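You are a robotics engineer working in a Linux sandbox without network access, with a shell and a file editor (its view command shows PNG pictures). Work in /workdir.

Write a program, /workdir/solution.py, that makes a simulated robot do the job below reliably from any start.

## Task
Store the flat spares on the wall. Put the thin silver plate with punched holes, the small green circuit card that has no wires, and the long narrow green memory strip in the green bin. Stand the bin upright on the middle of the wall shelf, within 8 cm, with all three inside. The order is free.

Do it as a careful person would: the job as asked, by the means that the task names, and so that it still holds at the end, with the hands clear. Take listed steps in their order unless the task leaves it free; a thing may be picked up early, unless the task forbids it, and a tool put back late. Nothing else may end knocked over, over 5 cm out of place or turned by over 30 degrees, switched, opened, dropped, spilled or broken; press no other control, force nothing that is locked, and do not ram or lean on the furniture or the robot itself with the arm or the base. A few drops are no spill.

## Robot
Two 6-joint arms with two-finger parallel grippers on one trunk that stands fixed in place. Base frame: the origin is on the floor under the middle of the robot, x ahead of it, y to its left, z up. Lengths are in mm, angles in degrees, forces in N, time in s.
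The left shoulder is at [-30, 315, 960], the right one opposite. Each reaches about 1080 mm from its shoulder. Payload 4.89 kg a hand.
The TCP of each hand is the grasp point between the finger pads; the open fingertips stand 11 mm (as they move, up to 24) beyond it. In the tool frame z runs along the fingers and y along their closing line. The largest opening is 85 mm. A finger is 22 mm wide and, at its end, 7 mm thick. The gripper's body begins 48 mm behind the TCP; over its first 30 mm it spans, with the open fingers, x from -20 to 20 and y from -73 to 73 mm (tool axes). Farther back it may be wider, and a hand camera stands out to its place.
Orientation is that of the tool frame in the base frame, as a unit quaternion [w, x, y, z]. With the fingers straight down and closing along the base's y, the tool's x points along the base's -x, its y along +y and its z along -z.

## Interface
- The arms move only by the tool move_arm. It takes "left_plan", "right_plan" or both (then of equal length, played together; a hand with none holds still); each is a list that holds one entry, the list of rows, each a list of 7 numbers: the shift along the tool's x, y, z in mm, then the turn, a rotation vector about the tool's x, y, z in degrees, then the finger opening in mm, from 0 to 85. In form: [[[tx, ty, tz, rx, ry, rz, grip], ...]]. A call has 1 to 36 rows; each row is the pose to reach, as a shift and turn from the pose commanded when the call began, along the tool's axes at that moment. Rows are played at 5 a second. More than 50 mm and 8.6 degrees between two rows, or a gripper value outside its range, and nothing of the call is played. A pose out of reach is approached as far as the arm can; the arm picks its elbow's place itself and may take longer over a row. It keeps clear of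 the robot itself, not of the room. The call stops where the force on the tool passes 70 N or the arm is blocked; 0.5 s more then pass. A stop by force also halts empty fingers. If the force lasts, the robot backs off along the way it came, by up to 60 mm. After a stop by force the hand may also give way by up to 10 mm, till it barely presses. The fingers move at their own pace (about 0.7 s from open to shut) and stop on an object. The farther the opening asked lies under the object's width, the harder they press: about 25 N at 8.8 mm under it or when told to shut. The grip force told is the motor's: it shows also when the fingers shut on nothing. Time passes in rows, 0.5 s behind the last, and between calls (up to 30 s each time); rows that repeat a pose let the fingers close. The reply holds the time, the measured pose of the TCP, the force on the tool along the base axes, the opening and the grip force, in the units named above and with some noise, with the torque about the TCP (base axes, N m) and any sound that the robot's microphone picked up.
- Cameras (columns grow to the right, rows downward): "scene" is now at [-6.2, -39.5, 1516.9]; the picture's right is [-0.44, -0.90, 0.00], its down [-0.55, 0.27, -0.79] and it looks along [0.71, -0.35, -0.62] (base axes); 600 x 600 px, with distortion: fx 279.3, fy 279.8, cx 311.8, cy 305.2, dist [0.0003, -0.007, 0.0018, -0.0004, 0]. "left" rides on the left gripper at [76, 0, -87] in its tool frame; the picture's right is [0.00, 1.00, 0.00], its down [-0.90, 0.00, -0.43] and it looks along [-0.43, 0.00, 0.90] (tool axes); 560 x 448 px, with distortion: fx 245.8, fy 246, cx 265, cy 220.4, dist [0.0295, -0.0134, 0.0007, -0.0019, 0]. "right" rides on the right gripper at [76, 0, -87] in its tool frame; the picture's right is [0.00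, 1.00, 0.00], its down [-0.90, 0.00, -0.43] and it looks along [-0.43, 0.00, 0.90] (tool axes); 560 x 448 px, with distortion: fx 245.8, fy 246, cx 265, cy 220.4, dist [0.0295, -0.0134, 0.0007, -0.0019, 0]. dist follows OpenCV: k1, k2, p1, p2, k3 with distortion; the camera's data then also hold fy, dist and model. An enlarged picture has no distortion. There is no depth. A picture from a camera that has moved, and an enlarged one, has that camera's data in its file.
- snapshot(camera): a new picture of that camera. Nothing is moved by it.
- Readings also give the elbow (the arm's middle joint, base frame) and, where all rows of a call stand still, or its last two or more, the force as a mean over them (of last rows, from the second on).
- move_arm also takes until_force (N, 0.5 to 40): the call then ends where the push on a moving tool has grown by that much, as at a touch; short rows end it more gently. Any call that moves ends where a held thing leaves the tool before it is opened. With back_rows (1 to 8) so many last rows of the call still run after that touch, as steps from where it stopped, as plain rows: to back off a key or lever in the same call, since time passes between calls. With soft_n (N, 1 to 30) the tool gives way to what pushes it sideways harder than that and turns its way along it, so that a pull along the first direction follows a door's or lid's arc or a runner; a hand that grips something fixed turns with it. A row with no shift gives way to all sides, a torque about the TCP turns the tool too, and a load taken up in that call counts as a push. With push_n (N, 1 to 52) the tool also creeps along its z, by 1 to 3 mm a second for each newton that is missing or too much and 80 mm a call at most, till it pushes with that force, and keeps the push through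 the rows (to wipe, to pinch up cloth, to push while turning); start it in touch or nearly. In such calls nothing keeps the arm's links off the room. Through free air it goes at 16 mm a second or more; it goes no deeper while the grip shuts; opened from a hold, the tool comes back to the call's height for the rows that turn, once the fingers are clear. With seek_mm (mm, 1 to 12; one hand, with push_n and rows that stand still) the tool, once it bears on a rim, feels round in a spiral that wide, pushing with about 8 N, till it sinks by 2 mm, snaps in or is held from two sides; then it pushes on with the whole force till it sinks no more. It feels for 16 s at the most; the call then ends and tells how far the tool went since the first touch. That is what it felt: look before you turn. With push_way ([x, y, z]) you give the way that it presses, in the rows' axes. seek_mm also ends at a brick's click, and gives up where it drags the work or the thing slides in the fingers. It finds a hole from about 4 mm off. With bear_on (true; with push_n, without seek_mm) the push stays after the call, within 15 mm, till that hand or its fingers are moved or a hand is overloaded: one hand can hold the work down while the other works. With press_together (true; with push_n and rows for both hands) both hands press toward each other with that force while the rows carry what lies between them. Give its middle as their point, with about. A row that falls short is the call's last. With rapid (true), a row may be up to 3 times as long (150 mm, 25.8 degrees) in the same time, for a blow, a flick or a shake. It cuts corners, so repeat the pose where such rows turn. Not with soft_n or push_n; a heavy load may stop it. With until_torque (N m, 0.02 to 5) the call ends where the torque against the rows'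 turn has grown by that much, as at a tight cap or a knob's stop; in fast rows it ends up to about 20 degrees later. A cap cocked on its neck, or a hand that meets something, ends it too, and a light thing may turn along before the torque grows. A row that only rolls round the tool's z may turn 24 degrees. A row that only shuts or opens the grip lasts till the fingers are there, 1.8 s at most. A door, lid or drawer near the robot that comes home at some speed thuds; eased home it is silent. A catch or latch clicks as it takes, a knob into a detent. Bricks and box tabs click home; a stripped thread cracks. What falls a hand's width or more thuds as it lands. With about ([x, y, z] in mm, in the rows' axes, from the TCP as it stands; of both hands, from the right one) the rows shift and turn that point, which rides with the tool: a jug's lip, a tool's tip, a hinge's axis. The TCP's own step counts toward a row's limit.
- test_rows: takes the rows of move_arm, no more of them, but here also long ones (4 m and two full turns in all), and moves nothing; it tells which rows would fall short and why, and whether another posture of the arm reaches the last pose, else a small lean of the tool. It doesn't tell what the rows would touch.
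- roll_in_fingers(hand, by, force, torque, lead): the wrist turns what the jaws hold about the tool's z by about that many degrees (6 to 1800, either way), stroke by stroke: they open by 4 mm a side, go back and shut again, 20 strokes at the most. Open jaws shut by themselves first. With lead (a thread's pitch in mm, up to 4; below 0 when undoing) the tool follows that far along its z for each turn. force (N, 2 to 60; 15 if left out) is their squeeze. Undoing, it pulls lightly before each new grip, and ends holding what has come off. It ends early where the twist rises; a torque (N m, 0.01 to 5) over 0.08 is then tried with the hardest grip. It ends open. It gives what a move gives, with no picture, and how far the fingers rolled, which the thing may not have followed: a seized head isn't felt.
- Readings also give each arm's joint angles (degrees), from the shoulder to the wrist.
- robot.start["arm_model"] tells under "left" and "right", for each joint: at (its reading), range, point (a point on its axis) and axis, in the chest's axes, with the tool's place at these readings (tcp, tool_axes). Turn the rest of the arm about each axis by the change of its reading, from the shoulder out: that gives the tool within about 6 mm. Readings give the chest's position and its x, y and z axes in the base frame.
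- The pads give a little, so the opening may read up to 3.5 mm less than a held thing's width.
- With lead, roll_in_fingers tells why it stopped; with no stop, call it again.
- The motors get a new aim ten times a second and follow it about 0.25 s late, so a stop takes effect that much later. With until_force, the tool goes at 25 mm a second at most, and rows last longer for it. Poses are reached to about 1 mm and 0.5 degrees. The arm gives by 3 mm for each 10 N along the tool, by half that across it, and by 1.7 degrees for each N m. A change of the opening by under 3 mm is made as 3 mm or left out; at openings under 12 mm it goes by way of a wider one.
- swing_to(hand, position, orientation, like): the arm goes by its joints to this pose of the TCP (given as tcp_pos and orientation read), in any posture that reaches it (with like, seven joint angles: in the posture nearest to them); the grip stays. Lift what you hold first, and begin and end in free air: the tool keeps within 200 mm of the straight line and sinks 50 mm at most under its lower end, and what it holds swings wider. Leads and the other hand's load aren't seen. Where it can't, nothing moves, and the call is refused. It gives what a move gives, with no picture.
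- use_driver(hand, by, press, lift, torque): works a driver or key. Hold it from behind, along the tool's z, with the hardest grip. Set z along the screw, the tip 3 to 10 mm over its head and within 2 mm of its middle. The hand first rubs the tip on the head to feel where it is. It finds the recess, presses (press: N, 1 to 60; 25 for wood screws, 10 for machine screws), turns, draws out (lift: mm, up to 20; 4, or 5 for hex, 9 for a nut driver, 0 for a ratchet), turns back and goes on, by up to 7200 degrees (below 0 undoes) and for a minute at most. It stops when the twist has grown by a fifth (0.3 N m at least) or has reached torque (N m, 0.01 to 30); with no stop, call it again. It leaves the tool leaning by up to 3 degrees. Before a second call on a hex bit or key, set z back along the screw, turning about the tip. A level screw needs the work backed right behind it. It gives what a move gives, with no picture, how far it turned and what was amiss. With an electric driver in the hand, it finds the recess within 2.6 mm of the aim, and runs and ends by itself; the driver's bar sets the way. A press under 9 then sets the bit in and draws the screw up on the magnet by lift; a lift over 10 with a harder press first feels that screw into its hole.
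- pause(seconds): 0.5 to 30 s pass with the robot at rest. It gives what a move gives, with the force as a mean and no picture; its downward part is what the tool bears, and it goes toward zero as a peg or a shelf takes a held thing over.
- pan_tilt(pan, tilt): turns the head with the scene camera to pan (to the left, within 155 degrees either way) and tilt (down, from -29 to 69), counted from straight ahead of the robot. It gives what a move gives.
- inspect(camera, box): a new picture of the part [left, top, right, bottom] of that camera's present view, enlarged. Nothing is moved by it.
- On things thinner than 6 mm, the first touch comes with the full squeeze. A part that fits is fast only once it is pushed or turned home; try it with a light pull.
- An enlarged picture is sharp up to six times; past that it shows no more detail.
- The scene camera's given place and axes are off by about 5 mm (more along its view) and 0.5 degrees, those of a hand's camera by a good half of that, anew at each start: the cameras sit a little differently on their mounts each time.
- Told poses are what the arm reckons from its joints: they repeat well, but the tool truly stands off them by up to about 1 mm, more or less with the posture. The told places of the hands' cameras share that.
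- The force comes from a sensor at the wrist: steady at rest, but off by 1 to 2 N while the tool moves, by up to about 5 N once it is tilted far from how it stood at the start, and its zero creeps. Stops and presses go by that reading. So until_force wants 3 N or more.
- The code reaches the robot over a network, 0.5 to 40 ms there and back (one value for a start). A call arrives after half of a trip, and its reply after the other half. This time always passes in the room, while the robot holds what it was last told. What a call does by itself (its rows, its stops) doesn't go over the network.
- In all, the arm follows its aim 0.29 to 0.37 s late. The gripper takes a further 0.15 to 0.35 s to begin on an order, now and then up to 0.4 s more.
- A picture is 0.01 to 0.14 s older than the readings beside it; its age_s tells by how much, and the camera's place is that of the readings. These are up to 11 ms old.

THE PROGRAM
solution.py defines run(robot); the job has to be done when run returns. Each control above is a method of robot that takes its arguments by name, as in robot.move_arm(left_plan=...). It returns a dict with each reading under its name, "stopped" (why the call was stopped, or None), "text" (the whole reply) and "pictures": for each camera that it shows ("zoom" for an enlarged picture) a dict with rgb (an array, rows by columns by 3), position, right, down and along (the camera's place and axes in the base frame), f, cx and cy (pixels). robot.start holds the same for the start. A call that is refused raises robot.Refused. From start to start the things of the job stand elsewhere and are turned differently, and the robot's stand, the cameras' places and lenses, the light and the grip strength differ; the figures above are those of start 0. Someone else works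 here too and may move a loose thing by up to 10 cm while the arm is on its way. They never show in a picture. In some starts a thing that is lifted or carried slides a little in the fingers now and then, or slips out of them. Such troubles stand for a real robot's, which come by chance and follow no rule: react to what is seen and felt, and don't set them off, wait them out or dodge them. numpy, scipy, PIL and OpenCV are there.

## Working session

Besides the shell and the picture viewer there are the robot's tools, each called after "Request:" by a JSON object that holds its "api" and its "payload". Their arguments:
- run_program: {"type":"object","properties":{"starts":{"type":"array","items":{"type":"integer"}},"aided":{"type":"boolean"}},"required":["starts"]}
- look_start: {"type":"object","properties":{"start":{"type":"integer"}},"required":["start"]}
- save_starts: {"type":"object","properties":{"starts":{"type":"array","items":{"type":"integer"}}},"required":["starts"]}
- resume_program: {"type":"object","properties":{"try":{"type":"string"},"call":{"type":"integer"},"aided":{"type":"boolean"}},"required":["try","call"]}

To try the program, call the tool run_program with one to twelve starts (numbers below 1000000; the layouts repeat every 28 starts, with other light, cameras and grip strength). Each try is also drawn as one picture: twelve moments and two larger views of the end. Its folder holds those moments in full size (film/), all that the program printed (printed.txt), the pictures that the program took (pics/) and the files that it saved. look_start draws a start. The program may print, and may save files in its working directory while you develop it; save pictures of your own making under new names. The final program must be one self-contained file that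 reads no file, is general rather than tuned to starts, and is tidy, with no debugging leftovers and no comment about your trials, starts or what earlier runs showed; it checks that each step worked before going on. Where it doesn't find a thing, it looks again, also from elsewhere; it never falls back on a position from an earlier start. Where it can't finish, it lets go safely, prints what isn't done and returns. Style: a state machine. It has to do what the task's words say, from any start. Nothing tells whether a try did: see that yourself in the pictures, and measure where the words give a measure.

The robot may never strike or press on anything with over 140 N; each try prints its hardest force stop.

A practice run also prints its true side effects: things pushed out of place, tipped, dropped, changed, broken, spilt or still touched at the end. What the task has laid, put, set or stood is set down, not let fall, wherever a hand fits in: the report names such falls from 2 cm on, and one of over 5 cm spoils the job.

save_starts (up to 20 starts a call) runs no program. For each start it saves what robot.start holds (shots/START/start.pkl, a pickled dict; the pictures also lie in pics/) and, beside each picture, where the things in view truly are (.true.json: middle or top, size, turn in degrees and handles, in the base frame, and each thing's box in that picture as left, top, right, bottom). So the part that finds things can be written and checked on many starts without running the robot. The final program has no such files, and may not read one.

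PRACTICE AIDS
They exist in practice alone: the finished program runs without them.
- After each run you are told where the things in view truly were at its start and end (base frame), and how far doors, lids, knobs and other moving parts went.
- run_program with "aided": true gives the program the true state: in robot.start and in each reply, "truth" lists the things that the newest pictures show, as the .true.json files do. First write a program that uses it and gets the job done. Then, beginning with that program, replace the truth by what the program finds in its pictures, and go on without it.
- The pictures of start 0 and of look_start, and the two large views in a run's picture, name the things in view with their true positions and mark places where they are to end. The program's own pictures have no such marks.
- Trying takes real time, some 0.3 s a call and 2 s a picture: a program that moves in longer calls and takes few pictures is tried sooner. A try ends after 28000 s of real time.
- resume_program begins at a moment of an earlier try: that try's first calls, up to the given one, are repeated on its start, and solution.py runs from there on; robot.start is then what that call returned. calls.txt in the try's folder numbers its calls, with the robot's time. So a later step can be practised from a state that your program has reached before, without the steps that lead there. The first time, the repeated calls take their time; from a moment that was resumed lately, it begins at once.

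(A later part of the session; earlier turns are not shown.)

```bash
cd /workdir && ls && cat build.sh && wc -l src/*.py && cat src/1_head.py src/2_see.py
```

```text
__pycache__
build.sh
dev
pics
runs
shots
solution.py
src
start0
tab.py
#!/bin/bash
# build.sh [final]
cd /workdir; cat src/[1-5]_*.py > solution.py; [ "$1" = final ] || cat dev/trace.py >> solution.py; python3 -m py_compile solution.py && wc -l solution.py
  134 src/1_head.py
  329 src/2_see.py
  297 src/3_move.py
  365 src/4_plan.py
  565 src/5_job.py
 1690 total
"""Put three flat spares in the green bin and stand the bin on the middle of the wall shelf.

The fingers can't get under a thing that lies flat, and a hold on its bare edge is too slight to
carry it by. So each part is first drawn to an edge of the bench, and taken where it juts out.

Lengths are in mm, angles in degrees, forces in N; places are in the robot's base frame.
The file runs from seeing (View, find_*, fit_*) over moving (Kinematics, Arm) and planning
(Planner) to the state machine (Job).
"""
from collections import Counter
from dataclasses import dataclass, replace
from enum import Enum, auto
from functools import cached_property, lru_cache
from itertools import islice, product

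import cv2
import numpy as np
from scipy.ndimage import binary_closing, binary_opening, map_coordinates
from scipy.optimize import minimize
from scipy.spatial.transform import Rotation


# ------------------------------------------------------------------ the things of the job

@dataclass(frozen=True)
class Part:
    """A flat spare, with u along it and v across it, both from its middle."""
    name: str
    length: float
    width: float
    height: float
    inset: float            # of its middle from the bench's edge, as it juts over it
    squeeze: float          # how far under the width the fingers are told to shut
    marks: tuple            # its holes or components, as (u0, u1, v0, v1)
    silver: bool = False
    lopsided: bool = False  # its weight is toward -u, so that end has to stay on the bench

    @property
    def underside(self):
        """The part as it looks upside down: holes show mirrored, components not at all."""
        return replace(self, marks=tuple((u0, u1, -v1, -v0) for u0, u1, v0, v1 in self.marks if self.silver))


PLATE = Part("silver plate", 158, 48, 3, inset=22, squeeze=6, silver=True,
             marks=((-67, -55, -17, -4), (-67, -55, 4, 17), (-41, 11, -17, -4), (-41, -9, 4, 17),
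                    (24, 38, -15, 16), (49, 64, -15, 16)))
STRIP = Part("memory strip", 133, 30, 2.5, inset=22, squeeze=5,
             marks=((-64, 64, -15, -11.5), *((u - 5.5, u + 5.5, -4, 9) for u in range(-56, 57, 16))))
CARD = Part("circuit card", 85, 55, 13, inset=15, squeeze=6, lopsided=True,
            marks=((-38, -26, -20, 20), (-19, 3, -11, 11), (25, 32, -10, -3), (15, 22, 8, 16)))
PARTS = (PLATE, STRIP, CARD)

BIN_LENGTH, BIN_WIDTH, BIN_HEIGHT, BIN_WALL, BIN_CORNER = 200, 150, 85, 3, 12
SHELF_LENGTH, SHELF_DEPTH, SHELF_THICKNESS = 600, 200, 18
USUAL_BENCH_HEIGHT = 750  # only seeds the fit that measures the bench


# ------------------------------------------------------------------ geometry

UP = np.array([0.0, 0.0, 1.0])


def turn(axis, angle):
    return Rotation.from_euler(axis, angle, degrees=True).as_matrix()


def wrap(angle, period=360):
    return (angle + period / 2) % period - period / 2


def heading(angle):
    return np.array([np.cos(np.radians(angle)), np.sin(np.radians(angle)), 0.0])


def bearing(vector):
    return float(np.degrees(np.arctan2(vector[1], vector[0])))


@dataclass(frozen=True)
class Place:
    """Where a thing lies: the middle of its underside, the way its length points, its tilts."""
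    at: np.ndarray
    yaw: float
    pitch: float = 0.0
    roll: float = 0.0
    score: float = 0.0

    @cached_property
    def axes(self):
        return turn("ZYX", (self.yaw, self.pitch, self.roll))

    @property
    def tilt(self):
        return float(np.hypot(self.pitch, self.roll))

    def to_base(self, points):
        return self.at + np.asarray(points) @ self.axes.T

    def to_local(self, points):
        return (np.asarray(points) - self.at) @ self.axes

    def near(self, other, distance, angle):
        return (np.linalg.norm((self.at - other.at)[:2]) < distance
                and abs(wrap(self.yaw - other.yaw, 180)) < angle)


@dataclass(frozen=True)
class Edge(Place):
    """A place on an edge of the bench, with its second axis pointing in over the bench."""
    stretch: tuple = ()  # from where to where along it the edge has been seen

    def inset(self, points):
        return self.to_local(points)[..., 1]

    def joined_to(self, known):
        """This sighting of the edge, with the stretch of an earlier one added."""
        ends = [*self.stretch, *(self.to_local(known.to_base((end, 0, 0)))[0] for end in known.stretch)]
        return replace(self, stretch=(min(ends), max(ends)))


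def climb(score, place, steps):
    """The best-scoring place near the given one. Steps: x, y, z, yaw, pitch, roll; 0 holds one."""
    simplex = np.array([row for row in np.diag(np.array(steps, float)) if row.any()])

    def varied(amounts):
        change = amounts @ simplex
        return Place(place.at + change[:3], *(change[3:] + (place.yaw, place.pitch, place.roll)))

    start = np.vstack([np.zeros(len(simplex)), np.eye(len(simplex))])
    best = minimize(lambda amounts: -score(varied(amounts)), start[0], method="Nelder-Mead",
                    options=dict(initial_simplex=start, xatol=0.03, fatol=1e-4))
    return replace(varied(best.x), score=-best.fun)


# ------------------------------------------------------------------ seeing

PART_MATCH = 0.62   # least correlation of a part's pattern with a picture from afar,
CLOSE_MATCH = 0.70  # with one from right above it,
INNER_MATCH = 0.61  # with one of the bin's inside,
MARKS_MATCH = 0.50  # of its marks alone, without its outline,
PLAIN_MATCH = 0.85  # and of its outline where it shows no marks
BIN_MATCH = 0.66    # least share of the bin's visible outline that runs along a green edge


class View:
    """A picture with its camera's model and colour maps that don't depend on the light.

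    Colours count from that of the pale background: the bench round bench_spot, if one is given.
    """

    def __init__(self, picture, bench_spot=None):
        self.position = np.array(picture["position"], float)
        self.axes = np.array([picture["right"], picture["down"], picture["along"]], float)
        self.focal = np.array([picture["f"], picture.get("fy", picture["f"])], float)
        self.centre = np.array([picture["cx"], picture["cy"]], float)
        self.distortion = np.array(picture.get("dist", np.zeros(5)), float)
        smooth = cv2.GaussianBlur(np.asarray(picture["rgb"], np.float32), (0, 0), 0.9)
        red, green, blue = np.moveaxis(np.log(smooth + 4), 2, 0)
        light = (red + green + blue) / 3
        layers = np.array([light, green - (red + blue) / 2, blue - red])
        background = layers.reshape(3, -1)
        if bench_spot is not None:
            pixels = self.project(level_grid(bench_spot, 250, 5).reshape(-1, 3))
            pixels = pixels[sample(light, pixels) > 0]
            if len(pixels) > 500:
                background = np.array([sample(layer, pixels) for layer in layers])
        low, high = np.percentile(background[0], (70, 95))
        pale = np.median(background[:, (background[0] >= low) & (background[0] <= high)], axis=1)
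        self.light, self.green, self.blue = layers - pale[:, None, None]
        self.visible = np.ones(light.shape, np.float32)

    def project(self, points):
        local = (np.asarray(points) - self.position) @ self.axes.T
        x, y = np.moveaxis(local[..., :2] / np.maximum(local[..., 2:], 1.0), -1, 0)
        k1, k2, p1, p2, k3 = self.distortion
        r2 = np.minimum(x * x + y * y, 3.0)
        radial = 1 + r2 * (k1 + r2 * (k2 + r2 * k3)) + np.clip(2 * p1 * y + 2 * p2 * x, -0.1, 0.1)
        return self.centre + self.focal * np.stack([x * radial + p2 * r2, y * radial + p1 * r2], -1)

    def rays(self, pixels):
        flat = ((np.asarray(pixels, float) - self.centre) / self.focal).reshape(-1, 1, 2)
        flat = cv2.undistortPoints(flat, np.eye(3), self.distortion)[:, 0]
        return np.c_[flat, np.ones(len(flat))] @ self.axes

    def on_level(self, pixels, height):
        rays = self.rays(pixels)
        return self.position + rays * (height - self.position[2]) / np.minimum(rays[:, 2:], -1e-3)

    def hide(self, points):
        """Leave out of all fits what lies behind the convex body with these corners."""
        outline = cv2.convexHull(np.clip(self.project(points), -5000, 5000).astype(np.int32))
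        cv2.fillConvexPoly(self.visible, outline, 0)

    def hide_beyond(self, edge):
        """Leave out of all fits what is seen past an edge of the bench."""
        rays = self.rays(np.argwhere(np.ones_like(self.visible))[:, ::-1])
        outward = np.cross(edge.at - self.position, heading(edge.yaw))
        self.visible *= (rays @ outward < 0).reshape(self.visible.shape)

    def colour_of(self, part, in_bin):
        """How much each pixel has the part's colour rather than that under it, about 0 to 1."""
        if in_bin and not part.marks:
            return np.clip(self.green * np.exp(self.light) / 0.1, 0, 1)
        if in_bin:
            green = np.clip((self.green - abs(self.blue) / 2) / 0.2, 0, 1)
            return 1 - green if part.silver else green
        if part.silver:
            return np.clip(-self.green / 0.05, -0.4, 1.6) * (self.light > -0.9)
        return np.clip(self.green / 0.25, 0, 1)


def sample(image, pixels):
    return map_coordinates(image, [pixels[..., 1], pixels[..., 0]], order=1)


def level_grid(middle, radius, pitch):
    steps = np.arange(-round(radius / pitch), round(radius / pitch) + 1) * pitch
    x, y = np.meshgrid(steps, steps, indexing="ij")
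    return np.asarray(middle) + np.stack([x, y, np.zeros_like(x)], -1)


def pattern(part, points, softness):
    """1 where the part shows its own colour, 0 on its marks and around it."""
    def inside(u0, u1, v0, v1):
        u, v = points[..., 0], points[..., 1]
        depth = np.minimum(np.minimum(u - u0, u1 - u), np.minimum(v - v0, v1 - v))
        return np.clip(0.5 + depth / softness, 0, 1)

    body = inside(-part.length / 2, part.length / 2, -part.width / 2, part.width / 2)
    return np.clip(body - sum(inside(*mark) for mark in part.marks), 0, 1).astype(np.float32)


def footprint(length, width, pitch):
    u, v = np.meshgrid(np.linspace(-length / 2, length / 2, int(length / pitch) + 2),
                       np.linspace(-width / 2, width / 2, int(width / pitch) + 2))
    return np.c_[u.ravel(), v.ravel(), np.zeros(u.size)]


@lru_cache(maxsize=None)
def turned_patterns(part, pitch, margin):
    """(yaw, pattern less its mean, area that it covers) all round."""
    stack = []
    for yaw in range(0, 360, 8):
        points = level_grid(np.zeros(3), part.length / 2 + 18, pitch) @ turn("z", yaw)
        area = ((abs(points[..., 0]) < part.length / 2 + margin)
                & (abs(points[..., 1]) < part.width / 2 + margin))
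        drawn = pattern(part, points, 2.5 * pitch)
        drawn = (drawn - drawn[area].mean()) * area
        stack.append((yaw, drawn / np.linalg.norm(drawn), area.astype(np.float32)))
    return stack


class PartMatcher:
    """Correlates a part's pattern, and a margin round it, with a view."""

    def __init__(self, view, part, in_bin=False):
        self.view, self.part = view, part
        self.colour = view.colour_of(part, in_bin)
        self.margin = 0 if in_bin and part.marks and not part.silver else 10

    def fit(self, guess, steps=(3, 3, 0, 3, 0, 0), margin=None):
        view, part = self.view, self.part
        margin = self.margin if margin is None else margin
        points = footprint(part.length + 2 * margin, part.width + 2 * margin, 2.0)
        pixel = np.linalg.norm(guess.at - view.position) / view.focal[0]
        drawn = pattern(part, points, max(3.0, 3.5 * pixel))

        def match(place):
            pixels = view.project(place.to_base(points + UP))
            weight = sample(view.visible, pixels)
            if weight.mean() < 0.5:
                return weight.mean() - 1
            spread = np.cov(drawn, sample(self.colour, pixels), aweights=weight)
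            return spread[0, 1] / np.sqrt((spread[0, 0] + 1e-6) * (spread[1, 1] + 0.01))

        return climb(match, guess, steps)

    def find(self, middle, radius, pitch=3.0):
        """The best match on the level of middle, within radius of it."""
        grid = level_grid(middle, radius + self.part.length / 2, pitch)
        plan = sample(self.colour * self.view.visible, self.view.project(grid)).astype(np.float32)
        best, yaws = np.zeros_like(plan), np.zeros_like(plan)
        for yaw, drawn, area in turned_patterns(self.part, pitch, self.margin):
            total, squares = cv2.filter2D(plan, -1, area), cv2.filter2D(plan * plan, -1, area)
            spread = np.maximum(squares - total ** 2 / area.sum(), 0) + 0.01 * area.sum()
            match = cv2.filter2D(plan, -1, drawn) / np.sqrt(spread)
            yaws[match > best] = yaw
            best = np.maximum(best, match)
        best[np.linalg.norm(grid - middle, axis=-1) > radius] = 0
        fits = []
        for _ in range(4):
            peak = np.unravel_index(best.argmax(), best.shape)
            fits += [self.fit(Place(grid[peak], float(yaws[peak]) + about)) for about in (0, 180)]
            best[np.linalg.norm(grid - grid[peak], axis=-1) < 4 * pitch] = 0
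        return max(fits, key=lambda place: place.score)

    def identify(self, middle, radius):
        """From close by: the part's place, its height too, if both outline and marks agree; or None."""
        place = self.fit(self.find(middle, radius), (3, 3, 5, 3, 0, 0))
        if not self.part.marks:  # a board of another size would fit only at a wrong height
            level = abs(place.at[2] - middle[2] - self.part.height / 2) < 22
            return place if place.score > PLAIN_MATCH and level else None
        marks = self.fit(place, (1, 1, 0, 1, 0, 0), margin=0)
        return place if place.score > CLOSE_MATCH and marks.score > MARKS_MATCH else None


def shows_in_bin(view, part, bin_place):
    matcher = PartMatcher(view, part, in_bin=True)
    place = matcher.find(bin_place.at + 2 * BIN_WALL * UP, (BIN_LENGTH - part.length) / 2 + 35, pitch=2.0)
    corners = bin_place.to_local(place.to_base(footprint(part.length, part.width, part.length)))
    within = np.all(abs(corners[:, :2]) < np.array([BIN_LENGTH, BIN_WIDTH]) / 2 + 8)
    return within and matcher.fit(place, (2, 2, 4, 2, 0, 0)).score > INNER_MATCH


@lru_cache(maxsize=None)
def bin_corners(grown=0.0):
    corners = []
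    for angle in range(0, 360, 90):
        middle = np.sign(heading(angle + 45)) * (BIN_LENGTH / 2 - BIN_CORNER, BIN_WIDTH / 2 - BIN_CORNER, 0)
        corners += [middle + (BIN_CORNER + grown) * heading(angle + part) + height * UP
                    for part in (0, 30, 60, 90) for height in (0, BIN_HEIGHT)]
    return np.array(corners)


def bin_outline(view, place):
    """Evenly spaced pixels on the bin's outline, and the outward normal at each."""
    hull = cv2.convexHull(view.project(place.to_base(bin_corners())).astype(np.float32))[:, 0]
    hull = np.vstack([hull, hull[:1]])
    run = np.r_[0, np.cumsum(np.linalg.norm(np.diff(hull, axis=0), axis=1))]
    stations = np.linspace(0, run[-1], 240, endpoint=False)
    pixels = np.c_[np.interp(stations, run, hull[:, 0]), np.interp(stations, run, hull[:, 1])]
    along = np.roll(pixels, -1, 0) - np.roll(pixels, 1, 0)
    return pixels, along[:, ::-1] * (1, -1) / (np.linalg.norm(along, axis=1, keepdims=True) + 1e-9)


def fit_bin_outline(views, guess):
    """Refine the bin's place till its outline has green inside and none outside in all views.

    A camera may misjudge distance by a few hundredths, so in the end the height is let go that far.
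    """
    greens = [np.clip((view.green - 0.06) / 0.12, 0, 1) for view in views]
    leeway = 10 + 0.04 * abs(views[0].position[2] - guess.at[2])

    def match(place, band, shares=(0.25, 0.5, 0.75, 1.0)):
        found = counted = 0.0
        for view, green in zip(views, greens):
            pixels, normals = bin_outline(view, place)
            reach = max(3.5, band * view.focal[0] / np.linalg.norm(guess.at - view.position))
            offsets = normals * reach * np.array(shares)[:, None, None]
            weight = sample(view.visible, pixels - offsets) * sample(view.visible, pixels + offsets)
            found += np.mean(weight * (sample(green, pixels - offsets) - sample(green, pixels + offsets)))
            counted += np.mean(weight)
        return found / max(counted, 0.3) - max(0, abs(place.at[2] - guess.at[2]) / leeway - 1)

    place = guess
    for band, rise in ((40, 0), (20, 0), (9, 6)):
        place = climb(lambda trial: match(trial, band), place, (band / 2, band / 2, rise, band / 4, 0, 0))
    return replace(place, score=match(place, 9, (0.75, 1.0)))


def fit_bin(view, guess):
    """The bin's place near a guess, on the level of the guess."""
    place = fit_bin_outline([view], guess)
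    sight = place.at + BIN_HEIGHT / 2 * UP - view.position
    return replace(place, at=place.at + sight * (guess.at[2] - place.at[2]) / sight[2])


def find_bin(view, height):
    """The best match for the bin standing on that level, or None if nothing large is green."""
    mask = ((view.green > np.maximum(0.11, -view.blue / 2)) & (view.visible > 0)).astype(np.uint8)
    mask = cv2.morphologyEx(mask, cv2.MORPH_OPEN, np.ones((3, 3)))
    fits = []
    for contour in cv2.findContours(mask, cv2.RETR_EXTERNAL, cv2.CHAIN_APPROX_SIMPLE)[0]:
        points = view.on_level(contour[:, 0], height + 0.7 * BIN_HEIGHT)
        middle, sides, yaw = cv2.minAreaRect(points[:, :2].astype(np.float32))
        if min(sides) > 0.5 * BIN_WIDTH and 0.7 * BIN_LENGTH < max(sides) < 2.2 * BIN_LENGTH:
            fits += [fit_bin(view, Place(np.r_[middle, height], yaw + extra)) for extra in (0, 45, 90, 135)]
    return max(fits, key=lambda place: place.score, default=None)


def blue_streaks(view):
    """The pixels of each long, dark blue patch. A thin one that is blurred passes only a lower bar."""
    for bar in (0.35, 0.25, 0.17):
        mask = ((view.blue > bar) & (view.light < -1.4 * bar) & (view.visible > 0)).astype(np.uint8)
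        count, labels, stats, _ = cv2.connectedComponentsWithStats(cv2.dilate(mask, np.ones((3, 5))))
        for label in range(1, count):
            if stats[label, cv2.CC_STAT_WIDTH] >= 80:
                yield np.argwhere(labels * mask == label)[:, ::-1].astype(float)


def find_shelf(view, bench_height):
    """The middle of the shelf's top, from the ends of its level blue front edge; or None.

    The place's second axis points at the wall; its score is the edge's length in pixels.
    """
    wall = (view.blue < 0.17) * (view.light > -0.8) * view.visible
    found = []
    for pixels in blue_streaks(view):
        middle = pixels.mean(axis=0)
        along, across = np.linalg.svd(pixels - middle, full_matrices=False)[2]
        run = (pixels - middle) @ along
        beyond = middle + np.outer(np.r_[run.min() - np.arange(4, 9), run.max() + np.arange(4, 9)], along)
        if sample(wall, beyond).min() < 0.5:  # an end is hidden or out of the picture
            continue
        rays = view.rays(middle + np.outer([run.min() - 0.5, run.max() + 0.5], along))
        if rays[:, 2].max() > -0.05:
            continue
        rays /= -rays[:, 2:]
        ends = rays * SHELF_LENGTH / np.linalg.norm(rays[1] - rays[0])
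        thickness = np.ptp(pixels @ across) * SHELF_LENGTH / np.ptp(run)
        edge = view.position + ends.mean(axis=0) + SHELF_THICKNESS / 2 * UP
        if 0.5 < thickness / SHELF_THICKNESS < 3 and edge[2] > bench_height + 2 * BIN_HEIGHT:
            yaw = bearing(ends[1] - ends[0])
            yaw += 180 * (heading(yaw + 90) @ ends[0] < 0)
            found.append(Place(edge + SHELF_DEPTH / 2 * heading(yaw + 90), wrap(yaw), score=np.ptp(run)))

    def elevation(shelf):
        return (shelf.at - view.position)[2] / np.linalg.norm(shelf.at - view.position)

    return max(found, key=lambda shelf: shelf.score + 300 * elevation(shelf), default=None)


def find_edge(view, guess, doubt):
    """The edge of the bench within doubt of a guess, where its blue face meets its pale top; or None."""
    along, across = np.arange(-400, 401, 5), np.arange(-doubt - 20, doubt + 21)
    grid = np.stack([*np.meshgrid(along, across), np.zeros((len(across), len(along)))], -1)
    band = round(4 * np.linalg.norm(guess.at - view.position) / view.focal[0])
    layers = view.blue - np.maximum(view.green - 0.1, 0), view.light, view.visible
    found = []
    for yaw in guess.yaw + np.arange(-4, 4.1, 0.2):
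        pixels = view.project(Place(guess.at, yaw).to_base(grid))
        blue, light, visible = (sample(layer, pixels) for layer in layers)
        pale_beyond = np.roll((light > -0.6) & (visible > 0.99), -band, axis=0)
        drop = (np.clip(blue - np.roll(blue, -band, axis=0), 0, 1) * pale_beyond * visible)[:-band]
        row = drop.mean(axis=1).argmax()
        shown = drop[row] > 0.15
        spots = along[binary_opening(binary_closing(shown, np.ones(13)), np.ones(35))]
        if len(spots):
            fall = np.diff(blue[row:row + band + 1, shown].mean(axis=1))
            at = Place(guess.at, yaw).to_base((0, across[row] + fall.argmin() + 0.5, 0))
            found.append(Edge(at, yaw, score=drop[row].mean(), stretch=(spots[0], spots[-1])))
    return max(found, key=lambda edge: edge.score, default=None)


class BenchMap:
    """Where the bench is bare, as last seen from above."""
    PITCH, RADIUS = 5, 1100

    def __init__(self):
        self.points = level_grid(np.zeros(3), self.RADIUS, self.PITCH)
        self.bare = np.zeros(self.points.shape[:2], np.float32)

    def update(self, view, height):
        pixels = view.project(self.points + height * UP)
        plain = (abs(view.green) < 0.08) & (abs(view.blue) < 0.35) & (abs(view.light) < 0.45)
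        plain = cv2.medianBlur(sample(plain.astype(np.float32), pixels), 3)
        known = (sample(view.visible, pixels) > 0.99) & (sample(view.green, pixels) < 0.08)
        self.bare[known] = plain[known]

    def is_bare(self, points):
        return sample(self.bare, (points[:, 1::-1] + self.RADIUS) / self.PITCH) > 0.5
```

```bash
cd /workdir && cat src/3_move.py
```

```text
# ------------------------------------------------------------------ moving

WIDE_OPEN = 85
PAD_HALF_WIDTH = 11
MOST_ROWS, ROW_TURN = 36, 8.0
TRAVEL_HEIGHT = 160  # of the TCP over the bench: the hand clears all that stands there
ARM_BERTH = 180      # from the middle line of an arm's wrist to that of the other arm,
SHELF_BERTH = 105    # and to the shelf


def tip_reach(opening):
    """How far the fingertips stand beyond the TCP: they swing forward on links as they shut."""
    return np.sqrt(57.5 ** 2 - (opening / 2 - 5.7) ** 2) - 33


def finger_blocks(opening):
    """Convex blocks, as corners in the tool frame, that hold the fingers and their links."""
    half, tip = opening / 2, tip_reach(opening)
    sections = ((PAD_HALF_WIDTH, half, half + 8, tip), (PAD_HALF_WIDTH, half, half + 16, tip - 35),
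                (19, half, half + 32, tip - 46), (20, 0, 62 + opening / 10, -75))
    return [np.array([(x, side * y, z) for width, inner, outer, z in pair
                      for x in (-width, width) for y in (inner, outer)])
            for side in (-1, 1) for pair in zip(sections, sections[1:])]


@lru_cache(maxsize=None)
def hand_points(opening):
    """Points, in the tool frame, all over the fingers, the gripper's body, its camera and the wrist."""
    points = [np.linspace(a, b, 6) for block in finger_blocks(opening) for a, b in product(block, block)]
    points += [[radius * heading(angle) + z * UP for angle in range(0, 360, 20)]
               for radius, levels in ((40, range(-80, -180, -15)), (60, range(-180, -320, -20))) for z in levels]
    points.append(list(product((58, 78, 98), (-18, 0, 18), (-80, -100, -120))))
    return np.unique(np.vstack(points).round(), axis=0)


@dataclass(frozen=True)
class Pose:
    """A pose of the TCP with a level closing line. The wrist leans toward the heading of yaw."""
    at: np.ndarray
    yaw: float
    lean: float

    @classmethod
    def corner_on(cls, point, yaw, lean, opening):
        """The pose that has the pads' low corners to either side of a point; if upright, those ahead."""
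        corner = (PAD_HALF_WIDTH if lean < 0 else -PAD_HALF_WIDTH, 0, tip_reach(opening))
        return cls(point - cls(point, yaw, lean).axes @ corner, yaw, lean)

    @cached_property
    def axes(self):
        return turn("ZY", (self.yaw, self.lean)) * (-1, 1, -1)

    def to_base(self, points):
        return self.at + np.asarray(points) @ self.axes.T

    def is_like(self, other):
        return np.linalg.norm(self.at - other.at) < 4 and np.allclose(self.axes, other.axes, atol=0.1)

    def shifted(self, shift):
        return replace(self, at=self.at + shift)

    def at_height(self, height):
        return self.shifted((height - self.at[2]) * UP)

    def drawn_back(self, distance):
        return self.shifted(-distance * self.axes[:, 2])

    def riding(self, source, target):
        """This pose after the hand has carried a level thing from one place to another."""
        swing = target.yaw - source.yaw
        return Pose(target.at + turn("z", swing) @ (self.at - source.at), self.yaw + swing, self.lean)


def between(start, end, step, pivot=None):
    """Poses from start to end, a row apart: straight, but bowed round an upright axis at pivot."""
    line = np.linspace(start.at, end.at, 100)
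    if pivot is not None:
        spokes = (line - pivot) * (1, 1, 0)
        radii = np.linalg.norm(spokes, axis=1)
        line += spokes * np.maximum(np.linspace(radii[0], radii[-1], 100).clip(max=520) / radii - 1, 0)[:, None]
    run = np.r_[0, np.cumsum(np.linalg.norm(np.diff(line, axis=0), axis=1))]
    count = max(run[-1] / step, np.hypot(end.yaw - start.yaw, end.lean - start.lean) / ROW_TURN, 1)
    return [Pose(np.array([np.interp(share * run[-1], run, column) for column in line.T]),
                 start.yaw + share * (end.yaw - start.yaw), start.lean + share * (end.lean - start.lean))
            for share in np.linspace(0, 1, int(np.ceil(count)) + 1)[1:]]


class Kinematics:
    """Closed-form joint angles of one arm, elbow up and wrist outward."""

    def __init__(self, model, chest):
        base, shoulder, _, elbow, wrist1, wrist2, wrist3 = np.array(model["point"], float)
        across, along_tool = np.array(model["axis"], float)[[1, 6]]
        self.base = base + chest
        self.upper_arm = np.linalg.norm(np.cross(elbow - shoulder, across))
        self.forearm = np.linalg.norm(np.cross(wrist1 - elbow, across))
        self.side_step = (wrist3 - base) @ across
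        self.wrist = np.linalg.norm(np.cross(wrist3 - wrist2, along_tool))
        self.hand = abs((np.array(model["tcp"]) - wrist2) @ along_tool)
        outward = np.copysign(60, self.base[1])
        self.rest = Pose(self.base + 320 * heading(outward) + 400 * UP, outward, 0)
        self.posts = None
        self.shelf = None

    def keep_off(self, other):
        """Count the other arm's base and its resting upper arm as upright posts in the way."""
        self.posts = other.base + np.outer((0, other.side_step), heading(other.swing(other.rest) + 90))

    def swing(self, pose):
        wrist = pose.drawn_back(self.hand).at - self.base
        return bearing(wrist) - np.degrees(np.arcsin(min(self.side_step / np.linalg.norm(wrist[:2]), 1)))

    def shelf_berth(self, points):
        """The least distance of the points from the shelf, as if it ran all along the wall and down to the floor."""
        if self.shelf is None:
            return np.inf
        _, inward, above = self.shelf.to_local(points).T
        return np.maximum(-inward - SHELF_DEPTH / 2, above).min()

    def slack(self, pose):
        """The least that a pose has to spare, in degrees of a joint or cm of berth; under 0 if it won't do."""
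        x, y, z = pose.axes.T
        swing = self.swing(pose)
        across = heading(swing + 90)
        link = np.cross(z, across) / np.linalg.norm(np.cross(z, across))
        joints = pose.at - np.cumsum([0 * z, self.hand * z, self.wrist * link, self.side_step * across], axis=0)
        span = np.linalg.norm(joints[3] - self.base)
        bend = (span ** 2 - self.upper_arm ** 2 - self.forearm ** 2) / (2 * self.upper_arm * self.forearm)
        elbow = np.degrees(np.arccos(np.clip(bend, -1, 1)))
        roll = np.degrees(np.arctan2(x @ across, y @ across))
        radius = np.linalg.norm((joints[1] - self.base)[:2])
        berth = np.linalg.norm((joints[:, None] - self.posts)[..., :2], axis=-1).min()
        shelf_berth = self.shelf_berth([joints[:2].mean(axis=0), *joints[1:]])
        return float(min(elbow - 15, 158 - elbow, 168 - abs(roll), 120 - abs(swing),
                         min(radius - 250, berth - ARM_BERTH, shelf_berth - SHELF_BERTH) / 10))

    def route(self, start, end, step=40):
        """Poses that take the tool from start to end, turning it the way that the wrist allows; or none."""
        shortest = wrap(end.yaw - start.yaw)
        for swing in (shortest, shortest - 360 * np.sign(shortest)):
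            poses = between(start, replace(end, yaw=start.yaw + swing), step, self.base)
            if min(map(self.slack, poses)) > min(-2, self.slack(start) - 1):
                return poses
        return []


class Blocked(Exception):
    """A move through what should have been free air didn't get to its end."""


class Arm:
    """One arm and its hand: moves, readings and pictures."""

    def __init__(self, robot, side):
        self.robot, self.side, self.reading = robot, side, robot.start
        self.kinematics = Kinematics(robot.start["arm_model"][side], np.array(robot.start["chest position"]))
        self.opening = WIDE_OPEN

    def read(self, name):
        return np.array(self.reading[f"{self.side}_{name}"], float)

    @property
    def axes(self):
        return Rotation.from_quat(np.roll(self.read("orientation"), -1)).as_matrix()

    @property
    def pose(self):
        x, y, z = self.axes.T
        return Pose(self.read("tcp_pos"), bearing(y) - 90, float(np.degrees(np.arctan2(x[2], -z[2]))))

    @property
    def rests(self):
        return self.is_at(self.kinematics.rest)

    def holds(self, width=None):
        """Whether the fingers press on something; if a width is given, on something about that wide."""
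        least, most = (max(width - 3.5, 1), width + 4) if width else (1, WIDE_OPEN)
        return self.read("finger_force") > 4 and least < self.read("gripper_width") < most

    def rows(self, poses):
        at, axes = self.read("tcp_pos"), self.axes
        rows, last = [], np.zeros(3)
        for pose in poses:
            twist = Rotation.from_matrix(axes.T @ pose.axes).as_rotvec(degrees=True)
            if np.linalg.norm(twist - last) > 180:  # past half a turn, it counts on the same way round
                twist -= 360 * twist / np.linalg.norm(twist)
            rows.append([*((pose.at - at) @ axes).tolist(), *twist.tolist(), float(self.opening)])
            last = twist
        return rows

    def play(self, rows, **options):
        """Play rows; True if nothing stopped them."""
        self.reading = self.robot.move_arm(**{f"{self.side}_plan": [rows]}, **options)
        return not self.reading["stopped"]

    def follow(self, poses, **options):
        """Go through the poses, settling at the end of each call; True if nothing stopped the tool."""
        for first in range(0, len(poses), MOST_ROWS - 1):
            rows = self.rows(poses[first:first + MOST_ROWS - 1])
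            if not self.play(rows + rows[-1:], **options):
                return False
        return True

    def line_to(self, target, step, start=None):
        start = start or self.pose
        return between(start, replace(target, yaw=start.yaw + wrap(target.yaw - start.yaw)), step)

    def is_at(self, target):
        return np.linalg.norm(self.pose.at - target.at) < 6

    def move(self, target, step=25, **options):
        """Go straight to the target; True if the tool got there."""
        return self.follow(self.line_to(target, step), **options) and self.is_at(target)

    def pass_through(self, targets, step):
        """Go straight from each target to the next, without a halt."""
        poses = [self.pose]
        for target in targets:
            poses += self.line_to(target, step, poses[-1])
        self.follow(poses[1:])

    def travel(self, target, step=40):
        """Swing to the target; True if the tool got there. If it is stopped, it backs off a little."""
        start = self.pose
        poses = self.kinematics.route(start, target, step)
        if poses and self.follow(poses):
            return self.is_at(target) or self.move(target)
        if poses:
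            self.follow(self.kinematics.route(self.pose, start, 15)[:3])
        return False

    def can_visit(self, targets):
        """Whether the arm gets through these poses in turn without meeting the robot itself."""
        path = [self.pose]
        for target in targets:
            leg = self.kinematics.route(path[-1], target)
            if not leg:
                return False
            path += leg
        rows = self.rows(path[1:])
        rows = rows[::-int(np.ceil(len(rows) / MOST_ROWS))][::-1]
        return "fall short" not in self.robot.test_rows(**{f"{self.side}_plan": [rows]})["text"]

    def lower_to_touch(self, expected, leeway, force=4):
        """Sink till something bears the tool, creeping within leeway of where that is expected.

        Gives how far above the expected pose the tool was stopped, or None if it wasn't.
        """
        poses = self.line_to(expected.at_height(min(expected.at[2] + leeway, self.pose.at[2])), 20)
        poses += between(poses[-1], poses[-1].at_height(expected.at[2] - leeway), 1.5)
        return None if self.follow(poses, until_force=force) else self.pose.at[2] - expected.at[2]

    def set_fingers(self, opening, press_down=None):
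        """Open or shut the fingers in place, if asked while pressing them down with that force."""
        rows, options = [], {}
        if press_down:
            rows = [[0.0] * 6 + [float(self.opening)]] * 3
            options = dict(push_n=press_down, push_way=(-UP @ self.axes).tolist())
        self.opening = opening
        self.play(rows + [[0.0] * 6 + [float(opening)]] * 3, **options)

    def press_along(self, target, force):
        """Press down with that force, and go straight to the target while keeping it up."""
        self.follow([self.pose] * 5 + self.line_to(target, 6), push_n=force, push_way=(-UP @ self.axes).tolist())

    def set_down(self, pose, leeway, overhang=0.0):
        """Lower the held thing till it rests within leeway of that pose; True if it does.

        One that juts out by overhang may have swung down. If it comes to stand on that end,
        it is laid over about it.
        """
        for _ in range(5):
            early = self.lower_to_touch(pose, leeway, force=4 if overhang else 7)
            if early is None or not self.holds() or early > leeway + overhang + 5:
                return False
            if early < leeway + 5:
                return True
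            ahead = min(overhang - np.sqrt(max(overhang ** 2 - early ** 2, 0)), 70)
            standing = pose.shifted(early * UP)
            self.move(standing.shifted(10 * UP))
            self.move(standing.shifted(10 * UP + ahead * heading(pose.yaw)), until_force=4)
            self.press_along(standing.shifted(10 * UP), 8)
        return False

    def look(self, bench_spot=None):
        return self.view_of(self.robot.snapshot(camera=self.side)["pictures"][self.side], bench_spot)

    def view_of(self, picture, bench_spot=None):
        """A picture of this hand's camera, with the hand itself left out."""
        view = View(picture, bench_spot)
        palm = np.array(list(product((-40, 40), (-40, 40), (-68, -85))))
        for block in finger_blocks(self.read("gripper_width")) + [palm]:
            view.hide(self.read("tcp_pos") + block @ self.axes.T)
        view.visible = cv2.erode(view.visible, np.ones((15, 15)))
        return view
```

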